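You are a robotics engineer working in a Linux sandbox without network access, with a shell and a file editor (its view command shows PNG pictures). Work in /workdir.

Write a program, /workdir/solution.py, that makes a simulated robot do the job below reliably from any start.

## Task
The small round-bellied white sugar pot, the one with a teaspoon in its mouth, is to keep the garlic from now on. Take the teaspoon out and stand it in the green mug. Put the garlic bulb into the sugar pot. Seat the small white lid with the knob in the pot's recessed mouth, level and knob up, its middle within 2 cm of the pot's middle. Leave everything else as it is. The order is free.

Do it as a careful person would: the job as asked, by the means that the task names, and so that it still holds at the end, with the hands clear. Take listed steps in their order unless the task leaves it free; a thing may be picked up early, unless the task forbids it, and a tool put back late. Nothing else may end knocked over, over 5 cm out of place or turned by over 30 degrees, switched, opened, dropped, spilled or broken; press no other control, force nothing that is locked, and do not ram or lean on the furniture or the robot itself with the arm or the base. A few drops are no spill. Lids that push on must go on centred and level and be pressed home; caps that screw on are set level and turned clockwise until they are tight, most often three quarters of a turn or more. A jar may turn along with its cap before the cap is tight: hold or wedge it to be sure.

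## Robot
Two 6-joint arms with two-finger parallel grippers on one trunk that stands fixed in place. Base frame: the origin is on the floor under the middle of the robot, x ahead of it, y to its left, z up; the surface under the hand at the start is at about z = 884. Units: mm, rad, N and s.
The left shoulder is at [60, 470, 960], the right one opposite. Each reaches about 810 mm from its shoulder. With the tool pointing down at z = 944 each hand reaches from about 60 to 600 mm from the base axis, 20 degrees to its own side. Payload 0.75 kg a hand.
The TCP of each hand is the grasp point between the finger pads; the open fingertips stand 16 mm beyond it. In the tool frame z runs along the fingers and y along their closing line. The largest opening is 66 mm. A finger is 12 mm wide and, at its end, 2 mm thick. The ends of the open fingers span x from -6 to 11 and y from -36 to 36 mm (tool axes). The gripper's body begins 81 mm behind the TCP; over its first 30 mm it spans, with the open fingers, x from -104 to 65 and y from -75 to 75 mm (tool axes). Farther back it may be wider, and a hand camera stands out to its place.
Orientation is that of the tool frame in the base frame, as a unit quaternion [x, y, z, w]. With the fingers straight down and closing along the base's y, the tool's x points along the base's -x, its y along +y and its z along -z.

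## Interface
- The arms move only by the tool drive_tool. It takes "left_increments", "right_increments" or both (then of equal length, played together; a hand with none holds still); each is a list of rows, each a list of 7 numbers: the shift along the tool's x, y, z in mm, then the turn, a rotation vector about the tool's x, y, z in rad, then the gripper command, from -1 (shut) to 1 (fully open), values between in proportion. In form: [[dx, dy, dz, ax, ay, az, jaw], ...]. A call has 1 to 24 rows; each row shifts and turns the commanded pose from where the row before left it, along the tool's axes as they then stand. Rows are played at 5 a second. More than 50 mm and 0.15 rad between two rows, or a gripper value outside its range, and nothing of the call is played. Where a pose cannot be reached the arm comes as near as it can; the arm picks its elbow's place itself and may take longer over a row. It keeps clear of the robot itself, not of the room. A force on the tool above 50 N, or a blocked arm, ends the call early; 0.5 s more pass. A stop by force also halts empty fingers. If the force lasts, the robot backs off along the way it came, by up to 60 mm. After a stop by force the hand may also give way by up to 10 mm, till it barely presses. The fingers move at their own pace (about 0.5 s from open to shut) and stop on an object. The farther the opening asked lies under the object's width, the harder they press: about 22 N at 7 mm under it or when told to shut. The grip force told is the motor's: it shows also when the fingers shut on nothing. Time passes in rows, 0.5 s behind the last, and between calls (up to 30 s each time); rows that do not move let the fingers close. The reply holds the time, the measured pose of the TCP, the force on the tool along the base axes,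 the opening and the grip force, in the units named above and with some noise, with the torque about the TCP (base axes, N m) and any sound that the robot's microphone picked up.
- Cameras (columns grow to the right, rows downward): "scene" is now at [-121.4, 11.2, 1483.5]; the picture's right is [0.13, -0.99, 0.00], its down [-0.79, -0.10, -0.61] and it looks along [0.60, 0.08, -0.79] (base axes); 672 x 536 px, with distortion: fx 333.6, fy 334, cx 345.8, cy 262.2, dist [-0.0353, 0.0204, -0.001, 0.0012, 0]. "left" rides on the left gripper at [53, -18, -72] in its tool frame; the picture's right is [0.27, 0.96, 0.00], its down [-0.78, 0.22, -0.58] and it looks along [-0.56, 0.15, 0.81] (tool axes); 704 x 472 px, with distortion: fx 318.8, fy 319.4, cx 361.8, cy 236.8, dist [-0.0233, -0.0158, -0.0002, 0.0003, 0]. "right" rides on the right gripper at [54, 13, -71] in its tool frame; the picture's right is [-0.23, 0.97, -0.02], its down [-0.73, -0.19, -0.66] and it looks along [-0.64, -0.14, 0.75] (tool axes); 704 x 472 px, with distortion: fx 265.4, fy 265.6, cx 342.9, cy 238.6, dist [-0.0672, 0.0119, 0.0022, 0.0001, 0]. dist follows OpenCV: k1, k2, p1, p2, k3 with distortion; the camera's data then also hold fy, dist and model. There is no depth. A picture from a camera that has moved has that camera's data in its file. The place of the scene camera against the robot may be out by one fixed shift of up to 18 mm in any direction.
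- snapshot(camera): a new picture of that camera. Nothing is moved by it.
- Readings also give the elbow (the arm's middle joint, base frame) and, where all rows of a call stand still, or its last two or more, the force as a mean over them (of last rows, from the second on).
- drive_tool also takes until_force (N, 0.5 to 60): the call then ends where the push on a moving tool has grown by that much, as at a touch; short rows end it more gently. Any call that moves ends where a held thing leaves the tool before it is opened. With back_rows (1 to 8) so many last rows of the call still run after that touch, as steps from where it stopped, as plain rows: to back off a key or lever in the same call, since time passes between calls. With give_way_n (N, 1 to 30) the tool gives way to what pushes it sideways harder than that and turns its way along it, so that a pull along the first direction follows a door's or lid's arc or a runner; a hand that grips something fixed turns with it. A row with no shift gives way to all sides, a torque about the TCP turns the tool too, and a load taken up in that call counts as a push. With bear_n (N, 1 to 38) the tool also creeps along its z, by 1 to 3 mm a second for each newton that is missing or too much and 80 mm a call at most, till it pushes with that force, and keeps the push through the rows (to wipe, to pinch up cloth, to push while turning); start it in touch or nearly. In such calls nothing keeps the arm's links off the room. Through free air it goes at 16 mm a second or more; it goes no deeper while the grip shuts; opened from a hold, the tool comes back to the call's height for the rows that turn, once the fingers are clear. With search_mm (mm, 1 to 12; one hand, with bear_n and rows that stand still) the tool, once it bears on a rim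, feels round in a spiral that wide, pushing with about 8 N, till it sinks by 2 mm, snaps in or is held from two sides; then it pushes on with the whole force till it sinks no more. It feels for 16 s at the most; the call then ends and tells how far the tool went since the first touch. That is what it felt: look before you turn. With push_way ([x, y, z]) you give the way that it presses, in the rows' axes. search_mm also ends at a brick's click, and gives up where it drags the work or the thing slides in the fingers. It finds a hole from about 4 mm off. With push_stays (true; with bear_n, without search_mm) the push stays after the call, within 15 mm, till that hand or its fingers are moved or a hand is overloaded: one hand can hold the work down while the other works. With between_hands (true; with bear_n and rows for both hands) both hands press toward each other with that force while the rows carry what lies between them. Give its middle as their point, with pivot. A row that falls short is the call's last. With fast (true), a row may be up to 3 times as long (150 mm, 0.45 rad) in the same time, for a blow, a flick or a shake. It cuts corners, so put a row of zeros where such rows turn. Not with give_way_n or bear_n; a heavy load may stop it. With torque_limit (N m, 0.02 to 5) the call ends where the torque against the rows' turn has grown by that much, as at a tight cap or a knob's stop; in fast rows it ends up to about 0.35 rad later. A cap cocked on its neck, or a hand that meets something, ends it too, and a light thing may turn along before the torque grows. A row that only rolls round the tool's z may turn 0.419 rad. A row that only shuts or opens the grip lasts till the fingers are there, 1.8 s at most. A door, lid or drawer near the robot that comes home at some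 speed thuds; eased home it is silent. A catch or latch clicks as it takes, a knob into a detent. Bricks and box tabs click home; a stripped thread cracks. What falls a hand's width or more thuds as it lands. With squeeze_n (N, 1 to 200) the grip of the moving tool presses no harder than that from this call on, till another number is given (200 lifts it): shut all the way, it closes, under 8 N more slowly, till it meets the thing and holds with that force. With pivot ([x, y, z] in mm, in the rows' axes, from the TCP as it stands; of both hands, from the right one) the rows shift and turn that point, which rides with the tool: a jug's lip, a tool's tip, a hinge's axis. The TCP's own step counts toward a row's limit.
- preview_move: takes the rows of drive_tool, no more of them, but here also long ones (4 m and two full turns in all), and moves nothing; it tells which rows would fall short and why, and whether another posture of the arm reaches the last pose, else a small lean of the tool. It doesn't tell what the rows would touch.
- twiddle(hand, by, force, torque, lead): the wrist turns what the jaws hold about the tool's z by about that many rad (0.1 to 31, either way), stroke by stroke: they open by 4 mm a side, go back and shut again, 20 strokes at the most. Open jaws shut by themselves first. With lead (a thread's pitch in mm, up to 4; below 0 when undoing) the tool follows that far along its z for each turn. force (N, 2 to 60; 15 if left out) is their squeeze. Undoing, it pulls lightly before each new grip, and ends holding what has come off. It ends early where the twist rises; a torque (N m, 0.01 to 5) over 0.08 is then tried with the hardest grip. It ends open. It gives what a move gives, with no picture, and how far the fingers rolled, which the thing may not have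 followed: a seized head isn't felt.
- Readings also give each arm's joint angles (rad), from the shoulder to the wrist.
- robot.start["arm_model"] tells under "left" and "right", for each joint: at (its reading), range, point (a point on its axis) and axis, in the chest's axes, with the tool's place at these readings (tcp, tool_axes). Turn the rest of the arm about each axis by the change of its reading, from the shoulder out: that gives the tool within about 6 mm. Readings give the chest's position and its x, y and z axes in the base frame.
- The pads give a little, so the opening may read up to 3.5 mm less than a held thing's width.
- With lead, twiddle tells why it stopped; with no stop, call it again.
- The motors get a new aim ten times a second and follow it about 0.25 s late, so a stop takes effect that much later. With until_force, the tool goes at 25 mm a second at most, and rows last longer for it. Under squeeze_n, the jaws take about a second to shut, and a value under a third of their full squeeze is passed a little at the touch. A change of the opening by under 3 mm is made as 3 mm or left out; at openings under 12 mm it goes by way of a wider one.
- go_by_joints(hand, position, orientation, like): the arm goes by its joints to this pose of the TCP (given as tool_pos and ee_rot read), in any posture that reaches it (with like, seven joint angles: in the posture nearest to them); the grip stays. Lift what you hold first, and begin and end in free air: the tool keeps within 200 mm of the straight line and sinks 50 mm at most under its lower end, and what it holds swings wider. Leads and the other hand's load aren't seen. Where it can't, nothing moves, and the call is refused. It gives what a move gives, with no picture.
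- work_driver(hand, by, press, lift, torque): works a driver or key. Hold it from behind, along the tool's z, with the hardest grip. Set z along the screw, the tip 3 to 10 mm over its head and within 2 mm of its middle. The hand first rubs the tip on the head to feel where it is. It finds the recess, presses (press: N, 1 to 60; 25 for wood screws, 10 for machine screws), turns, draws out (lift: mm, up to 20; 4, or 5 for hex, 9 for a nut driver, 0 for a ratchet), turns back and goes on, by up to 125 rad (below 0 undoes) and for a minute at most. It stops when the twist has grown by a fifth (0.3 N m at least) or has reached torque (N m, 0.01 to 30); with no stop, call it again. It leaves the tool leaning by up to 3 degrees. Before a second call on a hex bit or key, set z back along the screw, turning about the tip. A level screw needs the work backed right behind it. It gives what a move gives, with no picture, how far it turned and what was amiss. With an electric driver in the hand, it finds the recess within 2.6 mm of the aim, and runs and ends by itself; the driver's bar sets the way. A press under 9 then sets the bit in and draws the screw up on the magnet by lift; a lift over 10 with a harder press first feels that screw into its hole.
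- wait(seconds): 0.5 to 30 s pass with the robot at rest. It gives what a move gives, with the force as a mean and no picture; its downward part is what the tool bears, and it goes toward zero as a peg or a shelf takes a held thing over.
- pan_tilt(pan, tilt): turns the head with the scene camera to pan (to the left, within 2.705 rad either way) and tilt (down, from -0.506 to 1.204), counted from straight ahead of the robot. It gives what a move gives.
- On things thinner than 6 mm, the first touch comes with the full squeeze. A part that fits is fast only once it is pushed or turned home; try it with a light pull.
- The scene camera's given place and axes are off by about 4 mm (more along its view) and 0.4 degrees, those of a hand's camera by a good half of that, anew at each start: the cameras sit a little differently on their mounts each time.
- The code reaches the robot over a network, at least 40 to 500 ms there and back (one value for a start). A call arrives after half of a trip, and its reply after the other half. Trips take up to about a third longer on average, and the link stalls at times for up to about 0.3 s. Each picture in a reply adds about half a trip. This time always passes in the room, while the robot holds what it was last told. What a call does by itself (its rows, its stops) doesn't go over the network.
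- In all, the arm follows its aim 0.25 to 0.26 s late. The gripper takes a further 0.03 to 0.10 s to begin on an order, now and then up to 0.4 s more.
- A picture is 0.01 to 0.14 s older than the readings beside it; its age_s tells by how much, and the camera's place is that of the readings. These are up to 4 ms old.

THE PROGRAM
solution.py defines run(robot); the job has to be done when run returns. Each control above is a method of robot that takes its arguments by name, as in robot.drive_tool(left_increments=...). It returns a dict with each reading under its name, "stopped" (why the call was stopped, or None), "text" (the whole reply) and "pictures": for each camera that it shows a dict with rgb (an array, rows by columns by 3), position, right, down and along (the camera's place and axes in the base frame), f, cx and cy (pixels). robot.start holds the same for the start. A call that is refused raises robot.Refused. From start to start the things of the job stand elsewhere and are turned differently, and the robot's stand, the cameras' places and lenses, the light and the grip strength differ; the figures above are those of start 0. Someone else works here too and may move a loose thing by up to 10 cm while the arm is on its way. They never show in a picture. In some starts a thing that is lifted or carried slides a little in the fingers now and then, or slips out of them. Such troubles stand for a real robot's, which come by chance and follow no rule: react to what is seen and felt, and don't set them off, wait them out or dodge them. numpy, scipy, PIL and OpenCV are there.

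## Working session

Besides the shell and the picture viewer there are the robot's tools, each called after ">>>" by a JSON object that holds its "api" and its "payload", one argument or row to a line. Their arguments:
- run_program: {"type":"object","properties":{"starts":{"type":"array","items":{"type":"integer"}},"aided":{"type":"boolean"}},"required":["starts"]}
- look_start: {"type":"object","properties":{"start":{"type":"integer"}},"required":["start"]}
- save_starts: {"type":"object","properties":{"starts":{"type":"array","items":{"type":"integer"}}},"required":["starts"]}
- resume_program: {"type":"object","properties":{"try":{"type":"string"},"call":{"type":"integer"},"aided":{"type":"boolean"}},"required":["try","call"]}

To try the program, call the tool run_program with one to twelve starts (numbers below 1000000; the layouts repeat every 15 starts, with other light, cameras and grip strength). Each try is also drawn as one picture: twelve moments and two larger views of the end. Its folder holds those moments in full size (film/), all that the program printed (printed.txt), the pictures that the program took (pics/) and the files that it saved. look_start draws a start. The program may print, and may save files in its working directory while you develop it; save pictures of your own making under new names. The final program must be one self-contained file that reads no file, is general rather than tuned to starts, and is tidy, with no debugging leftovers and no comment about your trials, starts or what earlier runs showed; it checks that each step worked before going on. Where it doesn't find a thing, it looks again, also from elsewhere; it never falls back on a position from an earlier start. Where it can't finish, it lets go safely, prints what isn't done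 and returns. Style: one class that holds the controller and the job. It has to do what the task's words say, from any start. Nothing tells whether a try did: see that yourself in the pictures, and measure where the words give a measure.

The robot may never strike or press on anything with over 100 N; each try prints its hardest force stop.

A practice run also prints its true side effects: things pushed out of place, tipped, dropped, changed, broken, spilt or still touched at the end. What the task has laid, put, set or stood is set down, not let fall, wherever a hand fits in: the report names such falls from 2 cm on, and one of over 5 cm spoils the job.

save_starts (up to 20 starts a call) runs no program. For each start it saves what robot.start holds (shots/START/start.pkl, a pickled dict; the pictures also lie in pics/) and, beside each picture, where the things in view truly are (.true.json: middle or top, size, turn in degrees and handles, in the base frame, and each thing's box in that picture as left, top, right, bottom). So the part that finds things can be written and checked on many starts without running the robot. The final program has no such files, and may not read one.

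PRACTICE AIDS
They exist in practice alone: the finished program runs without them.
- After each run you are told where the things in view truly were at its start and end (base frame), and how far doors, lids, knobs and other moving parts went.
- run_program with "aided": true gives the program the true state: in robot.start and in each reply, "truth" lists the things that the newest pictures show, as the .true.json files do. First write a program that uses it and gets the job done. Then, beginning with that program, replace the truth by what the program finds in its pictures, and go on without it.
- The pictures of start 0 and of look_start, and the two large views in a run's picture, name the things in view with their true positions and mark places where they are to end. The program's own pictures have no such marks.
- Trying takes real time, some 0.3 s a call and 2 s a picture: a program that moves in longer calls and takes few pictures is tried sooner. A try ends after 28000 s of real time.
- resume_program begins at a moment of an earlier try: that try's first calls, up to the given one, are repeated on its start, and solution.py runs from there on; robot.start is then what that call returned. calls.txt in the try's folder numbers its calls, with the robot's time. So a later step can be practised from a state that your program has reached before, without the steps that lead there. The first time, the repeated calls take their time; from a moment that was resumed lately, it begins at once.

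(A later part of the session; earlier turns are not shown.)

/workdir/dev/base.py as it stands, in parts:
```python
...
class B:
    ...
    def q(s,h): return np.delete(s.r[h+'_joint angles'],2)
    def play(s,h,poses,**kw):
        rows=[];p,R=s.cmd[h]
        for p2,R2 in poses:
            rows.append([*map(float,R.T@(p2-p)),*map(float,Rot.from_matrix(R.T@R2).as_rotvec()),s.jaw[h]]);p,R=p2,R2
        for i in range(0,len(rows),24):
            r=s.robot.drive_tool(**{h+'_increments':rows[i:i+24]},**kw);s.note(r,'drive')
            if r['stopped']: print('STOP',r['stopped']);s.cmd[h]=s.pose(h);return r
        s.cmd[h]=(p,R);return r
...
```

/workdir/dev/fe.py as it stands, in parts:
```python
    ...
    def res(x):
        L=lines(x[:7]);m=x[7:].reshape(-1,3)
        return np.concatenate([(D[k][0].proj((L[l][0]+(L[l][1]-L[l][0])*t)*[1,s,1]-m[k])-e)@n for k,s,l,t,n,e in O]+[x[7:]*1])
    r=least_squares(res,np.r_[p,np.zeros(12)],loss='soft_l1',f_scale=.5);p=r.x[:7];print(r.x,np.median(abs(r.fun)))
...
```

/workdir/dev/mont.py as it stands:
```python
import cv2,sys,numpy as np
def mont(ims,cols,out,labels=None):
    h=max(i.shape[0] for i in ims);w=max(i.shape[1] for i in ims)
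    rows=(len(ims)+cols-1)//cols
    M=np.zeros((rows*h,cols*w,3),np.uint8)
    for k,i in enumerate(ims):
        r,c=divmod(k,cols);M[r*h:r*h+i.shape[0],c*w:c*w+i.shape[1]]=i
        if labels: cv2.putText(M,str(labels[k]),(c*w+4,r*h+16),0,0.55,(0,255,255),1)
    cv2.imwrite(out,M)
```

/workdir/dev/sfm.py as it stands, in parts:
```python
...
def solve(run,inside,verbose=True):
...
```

View /workdir/dev/m0.png

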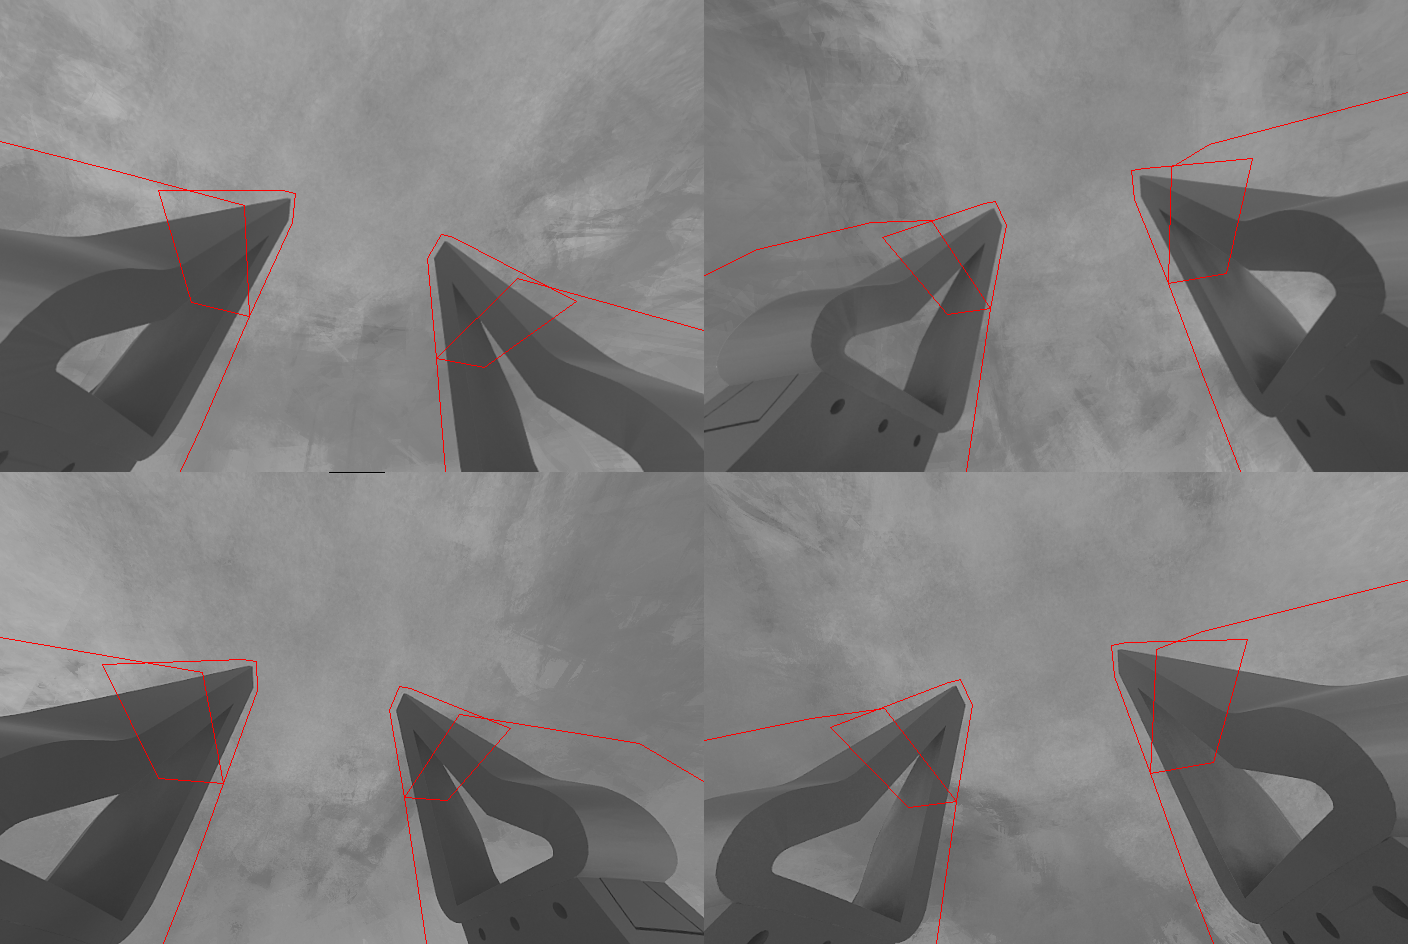

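```bash
cd /workdir/dev && sed -i 's/+\[x\[7:\]\*1\])/+[x[7:]*1,[(x[1]-8.2)*100]])/' fe.py && python3 fe.py | tail -1
mkdir -p parts && cat > parts/00_head.py <<'E'
"""Stand the teaspoon in the green mug, put the garlic into the sugar pot, seat the lid.

The arms' readings are a few degrees off, so the program first calibrates both arms and
their cameras against the grain of the worktop. It then measures each thing by fitting
its outline to several pictures, and plans leaning grips that reach and keep clear.
Lengths are in mm, angles in rad; a pose is a 4 x 4 matrix in the base frame.
"""
from itertools import combinations, product
from types import SimpleNamespace as Record

import cv2
import numpy as np
from scipy.spatial.transform import Rotation

SIDES = ("left", "right")
DEG = np.pi / 180
X, Y, Z = np.eye(3)

# What may be amiss in an arm, and by how much: joint zeros (0:6), tilt (6:8) and place
# (8:11) of its foot, link lengths (11:13), shift and turn of its camera (13:19).
FLAW_SPREAD = np.r_[np.array([0.8, 0.6, 0.8, 2.5, 1.5, 2.5, 0.5, 0.5]) * DEG,
                    2, 2, 2, 0.7, 0.7, 3, 3, 5, np.full(3, 0.25 * DEG)]
PICTURE_SPREAD = np.r_[np.full(3, 0.3), np.full(3, 0.07 * DEG)]
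JOINT_PLAY = np.array([0.08, 0.8, 0.15, 0.08, 0.1, 0.1]) * DEG

# The hand in its own frame. Finger sections are (z, least x, greatest x, thickness).
FULL_GAP = 66.0
FINGER_SECTIONS = ([(18, -4, 10, 4), (-25, -13, 25, 18)],
                   [(-25, -13, 27, 24), (-40, -16, 34, 30), (-52, -19, 33, 32), (-70, -26, 20, 32)])
FINGER_EDGES = np.array([[(-1.7, 33.2, 16), (8.2, 33.2, 16)],
                         [(-6.1, 33.2, -9), (-1.7, 33.2, 16)],
                         [(8.4, 35.0, 16), (14.1, 45.5, -9)]])
E
cat > parts/10_geom.py <<'E'


# ---------------------------------------------------------------- geometry

def unit(v):
    return v / np.maximum(np.linalg.norm(v, axis=-1, keepdims=True), 1e-9)


def turn(vector):
    return Rotation.from_rotvec(vector).as_matrix()


def about_y(angle):
    c, s = np.cos(angle), np.sin(angle)
    return np.array([[c, 0, s], [0, 1, 0], [-s, 0, c]])


def about_z(angle):
    c, s = np.cos(angle), np.sin(angle)
    return np.array([[c, -s, 0], [s, c, 0], [0, 0, 1]])


def bearing(v):
    return np.arctan2(v[1], v[0])


def pose_of(place, axes=np.eye(3)):
    pose = np.eye(4)
    pose[:3, :3], pose[:3, 3] = axes, place
    return pose


def inverse(pose):
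    return pose_of(-pose[:3, 3] @ pose[:3, :3], pose[:3, :3].T)


def carry(pose, points):
    return np.asarray(points) @ pose[:3, :3].T + pose[:3, 3]


def shifted(pose, by):
    return pose_of(pose[:3, 3] + by, pose[:3, :3])


def nudged(pose, twist):
    """The pose shifted by twist[:3] and turned about its own origin by twist[3:]."""
    return pose_of(pose[:3, 3] + twist[:3], turn(twist[3:]) @ pose[:3, :3])


def twist_to(goal, pose):
    angles = Rotation.from_matrix(goal[:3, :3] @ pose[:3, :3].T).as_rotvec()
    return np.r_[goal[:3, 3] - pose[:3, 3], angles]


def slopes(function, at, steps):
    """How the pose that a function gives changes with each of its arguments."""
    now = function(at)
    return np.array([twist_to(function(at + step), now) for step in np.diag(steps)]).T / steps


# ---------------------------------------------------------------- pictures

def project(view, points, eye=None):
    """Pixels of the points; those behind the camera land far outside the picture."""
    local = carry(inverse(view.eye if eye is None else eye), points)
    depth = np.maximum(local[..., 2], 1e-3)
    x, y = local[..., 0] / depth, local[..., 1] / depth
    k1, k2, p1, p2, k3 = view.dist
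    r2 = np.minimum(x * x + y * y, view.widest)
    gain = 1 + r2 * (k1 + r2 * (k2 + r2 * k3)) + 2 * (p1 * y.clip(-3, 3) + p2 * x.clip(-3, 3))
    bent = np.stack([x * gain + p2 * r2, y * gain + p1 * r2], axis=-1)
    return (bent * view.focal + view.middle).clip(-2e4, 2e4)


def sight_lines(view, pixels):
    """Directions, in the camera's frame, in which the pixels look."""
    lines = np.c_[(pixels - view.middle) / view.focal, np.ones(len(pixels))]
    for _ in range(20):
        lines[:, :2] += (pixels - project(view, lines, np.eye(4))) / view.focal
    return lines


def sample(image, pixels):
    """The image's values at fractional pixels; zero outside it."""
    flat = pixels.reshape(-1, 2).astype(np.float32)
    grid = np.resize(flat, (len(flat) // 256 + 1, 256, 2))
    values = cv2.remap(image, grid, None, cv2.INTER_LINEAR).reshape(-1, *image.shape[2:])
    return values[:len(flat)].reshape(pixels.shape[:-1] + image.shape[2:])


def blur(image, sigma):
    return cv2.GaussianBlur(image, (0, 0), sigma)


def blot(mask, pixels):
    cv2.fillConvexPoly(mask, cv2.convexHull(np.int32(np.round(pixels))), 0)


def peak_offset(values):
    """Per row: where its greatest value lies, in samples from the row's middle."""
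    rows, at = np.arange(len(values)), values[:, 1:-1].argmax(axis=1) + 1
    before, top, after = (values[rows, at + k] for k in (-1, 0, 1))
    fraction = 0.5 * (after - before) / np.maximum(2 * top - before - after, 1e-9)
    return at + fraction.clip(-1, 1) - (values.shape[1] - 1) / 2


def grain_marks(view, height):
    """Specks of the worktop, found in a view of it from straight above: (sight lines, looks)."""
    eye = view.eye[:3, 3]
    above = eye[2] - height
    pitch = np.clip(1.1 * above / view.focal[0], 0.7, 1.4)
    middle = eye + view.eye[:3, 2] * above
    steps = (np.arange(480) - 240) * pitch
    plane = np.dstack([*np.meshgrid(middle[0] + steps, middle[1] + steps), np.full((480, 480), height)])
    pixels = project(view, plane)
    colour = sample(view.tone, pixels)
    usable = np.float32((sample(view.free, pixels) > 0.99)
                        & (np.linalg.norm(plane - eye, axis=-1) < 2.2 * above)
                        & (np.ptp(blur(colour, 2), axis=-1) < 0.6))

    def mean(values, sigma):
        return blur(values * usable, sigma / pitch) / (blur(usable, sigma / pitch) + 1e-4)

    grey = colour.mean(axis=-1)
    grain = mean(grey, 0.6) - mean(grey, 4)
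    grain *= usable / np.sqrt(mean(grain ** 2, 8) + 1e-6)
    keys, looks = cv2.SIFT_create(900, 3, 0.04, 8, 1.2).detectAndCompute(
        np.uint8((128 + 32 * grain).clip(0, 255)), cv2.erode(np.uint8(usable), np.ones((9, 9))))
    if len(keys) < 20:
        return None
    spots = (np.array([key.pt for key in keys]) - 240.25) * pitch + middle[:2]
    return unit(carry(inverse(view.eye), np.c_[spots, np.full(len(spots), height)])), looks


def on_plane(eye, lines, height):
    """Where sight lines meet a level plane, and how that moves with the eye and the plane."""
    rays = lines @ eye[:3, :3].T
    run = rays / rays[:, 2:]
    reach = run * (height - eye[2, 3])
    moves = np.concatenate([np.tile(np.eye(3), (len(rays), 1, 1)), np.cross(np.eye(3), reach[:, None])], axis=1)
    moves -= moves[:, :, 2:] * run[:, None]
    return (eye[:3, 3] + reach)[:, :2], moves[:, :, :2].transpose(0, 2, 1).reshape(-1, 6), run[:, :2].ravel()


def shared_marks(first, second, height):
    """Sight lines to the specks that both views show, or None."""
    pairs = cv2.BFMatcher().knnMatch(first.marks[1], second.marks[1], k=2)
    pairs = np.array([(a.queryIdx, a.trainIdx) for a, b in pairs if a.distance < 0.8 * b.distance])
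    if len(pairs) < 10:
        return None
    lines = first.marks[0][pairs[:, 0]], second.marks[0][pairs[:, 1]]
    here, there = on_plane(first.eye, lines[0], height)[0], on_plane(second.eye, lines[1], height)[0]
    mapping, agree = cv2.estimateAffine2D(here.copy(), there.copy(), ransacReprojThreshold=2.0)
    if mapping is None or agree.sum() < 10 or np.abs(mapping[:, :2] - np.eye(2)).max() > 0.25:
        return None
    keep = np.flatnonzero(agree)
    return lines[0][keep], lines[1][keep]
E
cat > parts/30_class.py <<'E'


class Job:
    """Drives the robot and does the job."""

    def __init__(self, robot):
        self.robot = robot
        self.readings = dict(robot.start)
        self.arms = {side: self.describe_arm(side) for side in SIDES}
        self.cruise = min(self.read_pose(side)[2, 3] for side in SIDES)
        self.worktop = self.cruise - 250
        self.scene_shift = np.zeros(3)
        self.views, self.links = [], []
        self.things = {}

    # ------------------------------------------------------------ kinematics

    def describe_arm(self, side):
        model = self.robot.start["arm_model"][side]
        shoulder, elbow, wrist = np.array(model["point"])[[1, 3, 5]]
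        upper = elbow - shoulder
        slant = np.arctan2(upper @ np.cross(model["axis"][1], Z), upper[2])
        return Record(shoulder=shoulder + self.readings["chest position"], crank=slant - model["at"][1],
                      links=np.linalg.norm([upper, wrist - elbow], axis=1),
                      hand=np.linalg.norm(model["tcp"] - wrist), sense=np.sign(model["axis"][0][2]),
                      limits=np.delete(model["range"], 2, axis=0), flaws=np.zeros(len(FLAW_SPREAD)),
                      command=self.read_pose(side), aim=self.joints(side), bias=np.zeros(6),
                      heading=np.zeros(6), gap=FULL_GAP, mount=None, held=None)

    def joints(self, side):
        return np.delete(self.readings[side + "_joint angles"], 2)

    def read_pose(self, side):
        axes = Rotation.from_quat(self.readings[side + "_ee_rot"]).as_matrix()
        return pose_of(self.readings[side + "_tool_pos"], axes)

    def forward(self, side, joints, flaws=None):
        """The tool's pose at these joint readings; by default with the flaws found so far."""
        arm = self.arms[side]
        flaws = arm.flaws if flaws is None else flaws
        q, (upper, fore) = joints + flaws[:6], arm.links + flaws[11:13]
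        foot = turn([*flaws[6:8], 0]) @ about_z(arm.sense * q[0])
        axes = foot @ about_y(q[1] + q[2])
        wrist = arm.shoulder + flaws[8:11] + upper * foot @ about_y(q[1] + arm.crank)[:, 2] + fore * axes[:, 2]
        axes = axes @ about_z(arm.sense * q[3]) @ about_y(q[4]) @ about_z(arm.sense * q[5])
        return pose_of(wrist + arm.hand * axes[:, 2], axes)

    def as_read(self, side, joints):
        return self.forward(side, joints, 0 * FLAW_SPREAD)

    def posture(self, side, pose, margin=1.0):
        """Joint readings that truly bring the tool to the pose, or None if it is out of reach."""
        arm = self.arms[side]
        upper, fore = arm.links + arm.flaws[11:13]
        foot = turn([*arm.flaws[6:8], 0])
        wrist = (pose[:3, 3] - arm.hand * pose[:3, 2] - arm.shoulder - arm.flaws[8:11]) @ foot
        span, out = np.linalg.norm(wrist), np.hypot(*wrist[:2])
        if span > upper + fore - 3 - 5 * margin or out < 120 + 20 * margin:
            return None
        bend = np.arccos((span ** 2 - upper ** 2 - fore ** 2) / (2 * upper * fore))
        slant = np.arctan2(out, wrist[2]) - np.arctan2(fore * np.sin(bend), upper + fore * np.cos(bend))
        rest = (foot @ about_z(bearing(wrist)) @ about_y(slant + bend)).T @ pose[:3, :3]
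        joints = np.array([arm.sense * bearing(wrist), slant - arm.crank, bend + arm.crank,
                           arm.sense * bearing(rest[:, 2]), np.arccos(rest[2, 2].clip(-1, 1)),
                           arm.sense * np.arctan2(rest[2, 1], -rest[2, 0])]) - arm.flaws[:6]
        room = min((joints - arm.limits[:, 0]).min(), (arm.limits[:, 1] - joints).min(), joints[4] - 8 * DEG)
        return joints if room > (1.5 + 3 * margin) * DEG else None

    def tool(self, side):
        """Where the tool truly is."""
        joints = self.joints(side)
        return self.forward(side, joints) @ inverse(self.as_read(side, joints)) @ self.read_pose(side)

    # ------------------------------------------------------------ motion

    def drive(self, side, commands, **options):
        """Plays the commanded poses, one a row."""
        arm = self.arms[side]
        for first in range(0, len(commands), 24):
            rows = []
            for command in commands[first:first + 24]:
                step = twist_to(inverse(arm.command) @ command, np.eye(4))
                rows.append([*step.tolist(), float(2 * arm.gap / FULL_GAP - 1)])
                arm.command = command
            reply = self.robot.drive_tool(**{side + "_increments": rows}, **options)
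            self.readings.update(reply)
            if reply["stopped"]:
                arm.command, arm.aim = self.read_pose(side), self.joints(side)
                arm.bias, arm.heading = np.zeros(6), np.zeros(6)
                raise RuntimeError(f"the {side} arm stopped: {reply['stopped']}")

    def follow(self, side, postures, pace=30.0):
        """Goes through the postures at pace mm a row, leading each joint by its play."""
        arm = self.arms[side]
        commands, last = [], arm.command
        lead = arm.bias + JOINT_PLAY * arm.heading
        for goal in postures:
            change = goal - arm.aim
            arm.heading = np.where(np.abs(change) > 0.03 * DEG, np.sign(change), arm.heading)
            lead = arm.bias + JOINT_PLAY * arm.heading
            arc = [self.as_read(side, arm.aim + change * share) for share in np.linspace(0, 1, 9)]
            steps = np.array([twist_to(b, a) for a, b in zip(arc, arc[1:])])
            far, round_ = 8 * np.linalg.norm(steps.reshape(-1, 2, 3), axis=2).max(axis=0)
            rows = int(max(far / pace, round_ / min(0.125, pace / 150))) + 1
            for share in np.arange(1, rows + 1) / rows:
                step = twist_to(self.as_read(side, arm.aim + change * share + lead), last)
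                parts = int(max(np.linalg.norm(step[:3]) / 49, np.linalg.norm(step[3:]) / 0.148)) + 1
                commands += [nudged(last, step * (k + 1) / parts) for k in range(parts)]
                last = commands[-1]
            arm.aim = goal
        self.drive(side, commands)
        arm.bias = (arm.bias + arm.aim - self.joints(side)).clip(-2 * DEG, 2 * DEG)
        arm.aim = self.joints(side)

    def straight(self, side, start, goal, margin=0.0):
        """Postures along the straight way between two poses, or None if the arm cannot go it."""
        twist = twist_to(goal, start)
        count = int(max(np.linalg.norm(twist[:3]) / 25, np.linalg.norm(twist[3:]) / 0.11)) + 1
        postures = [self.posture(side, nudged(start, twist * (k + 1) / count), margin) for k in range(count)]
        if any(q is None for q in postures) or np.abs(np.diff(postures, axis=0)).max(initial=0) > 0.9:
            return None
        return postures

    def glide(self, side, goal, pace=15.0):
        postures = self.straight(side, self.tool(side), goal)
        if postures is None or np.abs(postures[0] - self.joints(side)).max() > 0.9:
            raise RuntimeError(f"the {side} arm has no straight way to {goal[:3, 3].round()}")
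        self.follow(side, postures, pace)

    def settle(self, side, goal, point, within=0.8, tries=8):
        """Trims the joints till a point of the tool frame is where the goal puts it."""
        weights = np.array([1, 1, 1, 12, 12, 12])
        for _ in range(tries):
            miss = twist_to(goal @ pose_of(point), self.tool(side) @ pose_of(point))
            if np.linalg.norm(miss[:3]) < within:
                break
            joints = self.joints(side)
            effect = slopes(lambda q: self.forward(side, q) @ pose_of(point), joints, np.full(6, 1e-4))
            # The shoulder has by far the most play, so it stays still if the others can make up for it.
            for stiffness in (1e8, 1e2):
                matrix = effect * weights[:, None]
                change = np.linalg.solve(matrix.T @ matrix + np.diag([3e4, stiffness, 3e2, 1e2, 1e2, 1e2]),
                                         matrix.T @ (miss * weights))
                left = miss - effect @ change
                if np.linalg.norm(left[3:]) < 2 * DEG and np.linalg.norm(left[:3]) < 0.6 * within:
                    break
            self.follow(side, [joints + 0.8 * change], pace=6)
        return np.linalg.norm(carry(goal, point) - carry(self.tool(side), point))

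    def set_gap(self, side, gap, **options):
        arm = self.arms[side]
        arm.gap = gap
        self.drive(side, [arm.command] * 2, **options)
        return self.readings[side + "_finger_gap"]

    # ------------------------------------------------------------ calibration

    def look(self, camera):
        """Takes a picture; one from a hand also goes into the calibration."""
        picture = self.robot.snapshot(camera=camera)["pictures"][camera]
        axes = Rotation.from_matrix(np.column_stack([picture[k] for k in ("right", "down", "along")]))
        view = Record(camera=camera, tone=np.log(picture["rgb"].astype(np.float32) + 12),
                      focal=np.array([picture["f"], picture.get("fy", picture["f"])]),
                      middle=np.array([picture["cx"], picture["cy"]]), dist=picture.get("dist", np.zeros(5)),
                      free=np.ones(picture["rgb"].shape[:2], np.float32), slack=np.zeros(6), marks=None,
                      eye=pose_of(picture["position"], axes.as_matrix()))
        view.widest = 1.3 * np.sum((view.middle / view.focal) ** 2)
        if camera not in SIDES:
            view.eye = shifted(view.eye, self.scene_shift)
            return view
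        arm = self.arms[camera]
        if arm.mount is None:
            arm.mount = inverse(self.read_pose(camera)) @ view.eye
        view.joints, view.gap = self.joints(camera), self.readings[camera + "_finger_gap"]
        view.mount = inverse(self.as_read(camera, view.joints)) @ view.eye
        view.eye = self.eye_of(view, arm.flaws)
        for sign, sections in product((-1, 1), FINGER_SECTIONS):
            corners = [(x, sign * (view.gap / 2 + y), z) for z, *across, thick in sections
                       for x in across for y in (-1.5, thick)]
            blot(view.free, project(view, corners, nudged(arm.mount, arm.flaws[13:])))
        if view.eye[2, 2] < -0.35:
            view.marks = grain_marks(view, self.worktop)
        if view.marks:
            for index, other in enumerate(self.views):
                lines = shared_marks(other, view, self.worktop)
                if lines:
                    self.links.append((index, len(self.views), *lines))
            self.views.append(view)
        return view

    def eye_of(self, view, flaws):
        return self.forward(view.camera, view.joints, flaws) @ nudged(view.mount, flaws[13:])

    def fingertip_evidence(self, side, reach):
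        """How far the open fingers' edges lie from where the camera's mount puts them, and the slopes."""
        arm = self.arms[side]
        views = [v for v in self.views if v.camera == side and v.gap > FULL_GAP - 0.5][:10]
        if len(views) < 5:
            return np.zeros(0), np.zeros((0, 6))
        image = blur(np.mean([v.tone.mean(axis=-1) for v in views], axis=0), 0.8)
        edges = np.concatenate([FINGER_EDGES, FINGER_EDGES[:, ::-1] * (1, -1, 1)])
        points = edges[:, :1] + np.diff(edges, axis=1) * np.linspace(0.2, 0.8, 7)[:, None]

        def pixels(twist):
            return project(views[0], points, nudged(arm.mount, arm.flaws[13:] + twist))

        now = pixels(np.zeros(6))
        outward = unit(now[:, -1] - now[:, 0]) @ np.array([[0, -1], [1, 0]])
        across = now[:, :, None] + outward[:, None, None] * np.arange(-reach, reach + 0.1, 0.5)[:, None]
        found = 0.5 * peak_offset(np.gradient(np.exp(sample(image, across)).mean(axis=1), axis=1))
        slope = [np.sum((pixels(step) - now).mean(axis=1) * outward, axis=1) for step in np.eye(6) * 1e-3]
        return -found, np.array(slope).T * 1e3

    def calibrate(self, rounds=6):
        """Finds the arms' flaws and the worktop's height that make all pictures agree."""
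        count = len(FLAW_SPREAD)
        block = {side: 1 + k * count + np.arange(count) for k, side in enumerate(SIDES)}
        spread = np.r_[1e4, FLAW_SPREAD, FLAW_SPREAD, np.tile(PICTURE_SPREAD, len(self.views))]
        for leeway in 0.4 * 2.5 ** np.arange(rounds)[::-1]:
            state = np.concatenate([[0], *(self.arms[s].flaws for s in SIDES), *(v.slack for v in self.views)])
            matrix, pull = np.diag(spread ** -2), -state * spread ** -2

            def add(columns, slope, miss, weight):
                np.add.at(matrix, np.ix_(columns, columns), slope.T @ (slope * weight[:, None]))
                np.add.at(pull, columns, -slope.T @ (weight * miss))

            columns, chains = [], []
            for k, view in enumerate(self.views):
                columns.append(np.r_[block[view.camera], 1 + 2 * count + 6 * k + np.arange(6)])
                chains.append(np.c_[slopes(lambda flaws: self.eye_of(view, flaws), self.arms[view.camera].flaws,
                                           FLAW_SPREAD * 1e-3), np.eye(6)])
            for a, b, lines_a, lines_b in self.links:
                here, by_a, rise_a = on_plane(self.views[a].eye, lines_a, self.worktop)
                there, by_b, rise_b = on_plane(self.views[b].eye, lines_b, self.worktop)
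                miss = (here - there).ravel()
                add(np.r_[0, columns[a], columns[b]], np.c_[rise_a - rise_b, by_a @ chains[a], -by_b @ chains[b]],
                    miss, 0.5 / (leeway ** 2 + miss ** 2) * (leeway / 0.4) ** 1.5)
            for side in SIDES:
                miss, slope = self.fingertip_evidence(side, 14 if leeway > 3 else 4)
                add(block[side][13:], slope, miss, 3 / (1 + (miss / (3 * leeway)) ** 2))
            state += np.linalg.solve(matrix, pull)
            self.worktop += state[0]
            for side in SIDES:
                self.arms[side].flaws = state[block[side]]
            for view, slack in zip(self.views, state[1 + 2 * count:].reshape(-1, 6)):
                view.slack = slack
                view.eye = nudged(self.eye_of(view, self.arms[view.camera].flaws), slack)
E
cat > replay.py <<'E'
import pickle,numpy as np,glob,types,sys
np.set_printoptions(precision=2,suppress=True,linewidth=170)
def load_sol():
    src=''.join(open(f).read() for f in sorted(glob.glob('/workdir/dev/parts/*.py')))
    open('/workdir/dev/sol.py','w').write(src)
    sys.path.insert(0,'/workdir/dev');import sol;return sol
class Fake:
    def __init__(s,run):
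        s.L=pickle.load(open(glob.glob(f'/workdir/runs/{run}*/log.pkl')[0],'rb'));s.start=s.L[0][1];s.next=None
    def snapshot(s,camera): return s.next
    def views(s,job):
        for tag,r in s.L[1:]:
            if 'left_tool_pos' in r: job.readings.update(r)
            for c in r.get('pictures',{}): s.next=r;yield c,tag
E
cat > t1.py <<'E'
from replay import *
import time
S=load_sol()
for run in['004','003']:
    f=Fake(run+('_start3' if run=='004' else ''));j=S.Job(f);n={'left':0,'right':0};t=time.time()
    for c,tag in f.views(j):
        if c=='scene' or n[c]>=(8 if run=='004' else 20): continue
        n[c]+=1;k=len(j.links);v=j.look(c);print(c[0],len(v.marks[0]) if v.marks else 0,[len(l[2]) for l in j.links[k:]],end='; ')
    print(time.time()-t);t=time.time()
    for k in range(2):
        j.calibrate();print(j.worktop,time.time()-t)
    for s in S.SIDES:
        fl=j.arms[s].flaws;print(np.degrees(fl[:8]),fl[8:16],np.degrees(fl[16:]),j.fingertip_evidence(s,4)[0])
    e=np.concatenate([(S.on_plane(j.views[a].eye,la,j.worktop)[0]-S.on_plane(j.views[b].eye,lb,j.worktop)[0]).ravel() for a,b,la,lb in j.links]);print(np.percentile(abs(e),[50,90]),np.std([v.slack/S.PICTURE_SPREAD for v in j.views],axis=0))
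E
python3 t1.py
```

```text
[-1.55  8.2   8.33 -4.52  5.21 10.46  0.16  0.3  -0.09 -0.55  0.29 -0.8   0.28 -0.22 -0.15  0.12 -0.38  0.19 -0.04] 0.29572605684152786
l 881 []; l 863 [296]; l 854 [174, 109]; l 850 [146, 108, 94]; l 861 [228, 206, 91, 139]; l 846 [238, 197, 104, 127, 367]; l 857 [229, 188, 90, 120, 360, 341]; l 825 [114, 127, 68, 87, 175, 165, 161]; r 864 [87, 74, 165, 63, 50, 54, 40, 19]; r 847 [46, 117]; r 841 [57, 12, 14, 106, 267]; r 842 [84, 50, 77, 85, 45, 47, 43, 41, 137, 86, 73]; r 844 [52, 170, 119, 165, 146]; r 863 [45, 160, 132, 159, 171, 452]; r 862 [51, 180, 136, 167, 130, 435, 426]; r 849 [82, 40, 70, 99, 42, 45, 47, 42, 132, 39, 32, 310, 75, 75, 58]; 2.1126039028167725
918.3987941448404 0.7969284057617188
918.3882467138259 1.5864331722259521
[-1.01 -0.21 -0.06  3.41 -0.08 -1.71  0.02  0.09] [ 0.65 -0.12  0.04 -0.5  -0.29  0.77  1.62  4.65] [ 0.02 -0.08  0.17] [ 0.11  0.29 -0.35 -0.77  0.45  0.3 ]
[ 0.56 -0.09 -0.39 -1.8  -0.23 -3.61 -0.15  0.24] [-0.65  0.12 -0.04 -0.62 -0.65 -2.41  0.82 -6.7 ] [-0.13  0.09 -0.04] [ 0.17  1.08  0.17 -0.17 -0.01 -0.06]
[0.09 0.27] [0.78 0.73 0.59 0.69 0.48 0.65]
r 0 []; r 0 []; r 0 []; r 0 []; r 0 []; r 0 []; r 823 []; r 863 [60]; r 826 [94, 87]; r 828 [84, 85, 172]; r 836 [46, 47, 43, 31]; r 839 [60, 53, 43, 44, 142]; r 842 [51, 67, 45, 33, 176, 155]; l 886 []; l 0 []; l 0 []; l 0 []; l 810 [28, 39, 51, 77]; l 0 []; l 841 [29, 36, 21, 34, 18, 21, 11, 15, 80]; l 858 [36, 57, 28, 46, 46, 42, 54, 28, 26, 79]; l 842 [42, 81, 75, 116, 56, 43, 53, 13, 82, 41, 105]; l 838 [60, 67, 74, 120, 57, 54, 52, 15, 94, 43, 80, 196]; l 852 [14, 25, 31, 45, 156, 20, 15, 71, 61, 49]; l 842 [26, 19, 18, 34, 234, 13, 22, 76, 35, 37, 226]; l 850 [18, 21, 36, 37, 161, 17, 17, 59, 54, 40, 322, 249]; r 0 []; r 0 []; l 844 [51, 20, 21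, 27, 135, 27, 55, 58, 20, 17, 76, 133, 68]; 2.170121431350708
884.8579107576489 0.809807300567627
884.8632918471584 1.6222710609436035
[-0.64 -0.08  0.17  2.43  1.12  0.87  0.02 -0.33] [ 0.12  1.05 -0.39 -0.68 -0.5  -0.6   1.6  -0.69] [ 0.07 -0.13 -0.45] [-1.48 -1.87  1.19  0.69  2.78  0.51]
[-0.31  0.08  0.49  1.15  0.82  0.86  0.02 -0.33] [-0.12 -1.05  0.39 -0.3  -0.18 -0.33  0.59 -3.58] [0.17 0.07 0.36] [ 0.63  2.37 -0.35 -0.94  0.11  0.95]
[0.1  0.33] [0.65 1.04 0.39 0.43 0.27 0.36]
```

```bash
cd /workdir/dev && cat > t2.py <<'E'
from replay import *
S=load_sol()
for run in['004_start3','004_start4','003']:
  for dx,dy,df in[(0,0,1),(-.5,-.5,1),(.5,.5,1),(-1,-1,1)]:
    f=Fake(run);j=S.Job(f);n={'left':0,'right':0}
    for c,tag in f.views(j):
        if c=='scene' or n[c]>=(12 if run!='003' else 20): continue
        p=f.next['pictures'][c];p['cx']+=dx;p['cy']+=dy
        n[c]+=1;v=j.look(c)
    j.calibrate()
    e=np.concatenate([(S.on_plane(j.views[a].eye,la,j.worktop)[0]-S.on_plane(j.views[b].eye,lb,j.worktop)[0]).ravel() for a,b,la,lb in j.links])
    print(run,dx,round(j.worktop,1),np.percentile(abs(e),[50,90])*100,np.std([v.slack/S.PICTURE_SPREAD for v in j.views]).round(2),*[np.r_[j.arms[s].flaws[13:16],j.fingertip_evidence(s,4)[0].std()] for s in S.SIDES])
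E
python3 t2.py
```

```text
004_start3 0 918.9 [ 9.02 27.66] 0.79 [0.64 1.63 4.75 0.45] [-2.34  0.94 -7.16  0.46]
004_start3 -0.5 919.3 [ 8.71 27.19] 0.69 [0.66 1.16 4.75 0.39] [-2.26  0.62 -6.88  0.3 ]
004_start3 0.5 918.7 [10.21 30.12] 1.02 [0.62 2.12 4.76 0.68] [-2.41  1.34 -7.52  0.74]
004_start3 -1 919.5 [ 9.18 27.58] 0.78 [0.67 0.71 4.85 0.56] [-2.22  0.29 -6.65  0.28]
004_start4 0 910.0 [ 9.73 28.74] 0.54 [-3.3   1.91  5.29  0.41] [-1.02  1.37 -0.64  0.83]
004_start4 -0.5 909.6 [ 9.24 27.64] 0.4 [-3.27  1.5   5.3   0.28] [-0.73  1.06 -0.43  0.73]
004_start4 0.5 910.8 [11.33 32.88] 0.85 [-3.34  2.32  5.25  0.64] [-1.36  1.64 -0.92  1.11]
004_start4 -1 909.2 [10.22 29.46] 0.61 [-3.31  1.17  5.46  0.35] [-0.51  0.79 -0.24  0.77]
003 0 884.9 [10.17 32.66] 0.58 [-0.6   1.6  -0.69  1.58] [-0.33  0.59 -3.56  1.04]
003 -0.5 884.7 [10.07 32.58] 0.55 [-0.7   1.43 -0.52  1.72] [-0.31  0.32 -3.47  0.95]
003 0.5 885.4 [10.38 33.16] 0.65 [-0.5   1.81 -0.8   1.37] [-0.42  0.88 -3.57  1.2 ]
003 -1 884.3 [ 9.87 31.98] 0.55 [-0.76  1.19 -0.44  2.02] [-0.27  0.03 -3.4   0.8 ]
```

```bash
cd /workdir/dev && sed -i 's/middle=np.array(\[picture\["cx"\], picture\["cy"\]\]), dist/middle=np.array([picture["cx"], picture["cy"]]) - 0.5, dist/' parts/30_class.py && sed -i 's/(-1.7, 33.2, 16)/(-1.6, 33.2, 16)/g; s/(8.4, 35.0, 16), (14.1, 45.5, -9)/(8.3, 35.0, 16), (13.5, 45.5, -9)/' parts/00_head.py && cat > t3.py <<'E'
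from replay import *
import cv2
from mont import mont
S=load_sol()
f=Fake('003');j=S.Job(f);V=[None]*3
for c,tag in f.views(j): V.append(j.look(c))
j.calibrate()
for v in V[3:]:
    if v.camera!='scene' and not v.marks: v.eye=j.eye_of(v,j.arms[v.camera].flaws)
def rect(v,o,a,b,ra,rb,k=5):
    A,B=np.meshgrid(np.arange(ra[0]*k,ra[1]*k)/k,np.arange(rb[1]*k,rb[0]*k,-1)/k)
    im=np.exp(S.sample(v.tone,S.project(v,np.array(o)+A[...,None]*a+B[...,None]*b)))-12
    im=np.uint8(255*(im.clip(0,255)/im.max())**.8)[:,:,::-1].copy()
    im[(A%10==0)&(B%2==0)|(B%10==0)&(A%2==0)]=(0,255,255);im[(A==0)|(B==0)]=(0,0,255);return im
def side(v,o):
    d=S.unit((np.array(o)-v.eye[:3,3])*[1,1,0]);return rect(v,o,np.cross(d,S.Z),S.Z,(-50,50),(-8,76))
z=j.worktop;s=S.about_z(np.radians(-73))
mont([side(V[9],(390,26,z)),side(V[9],(349,197,z)),side(V[19],(349,197,z)),side(V[5],(360,-178,z)),side(V[19],(360,-178,z)),rect(V[29],(349,197,z+22),S.X,S.Y,(-50,50),(-42,42))],3,'m0.png')
mont([rect(V[i],(390,27,z+68),s[:,0],s[:,1],(-75,75),(-20,20)) for i in(14,27)]+[rect(V[i],(390,27,z+63),s[:,0],S.Z,(-75,75),(-15,25)) for i in(9,8)],2,'m1.png')
mont([np.vstack([cv2.imread('m0.png'),cv2.imread('m1.png')])],1,'m0.png')
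E
python3 t3.py
```

```text
(no output)
```

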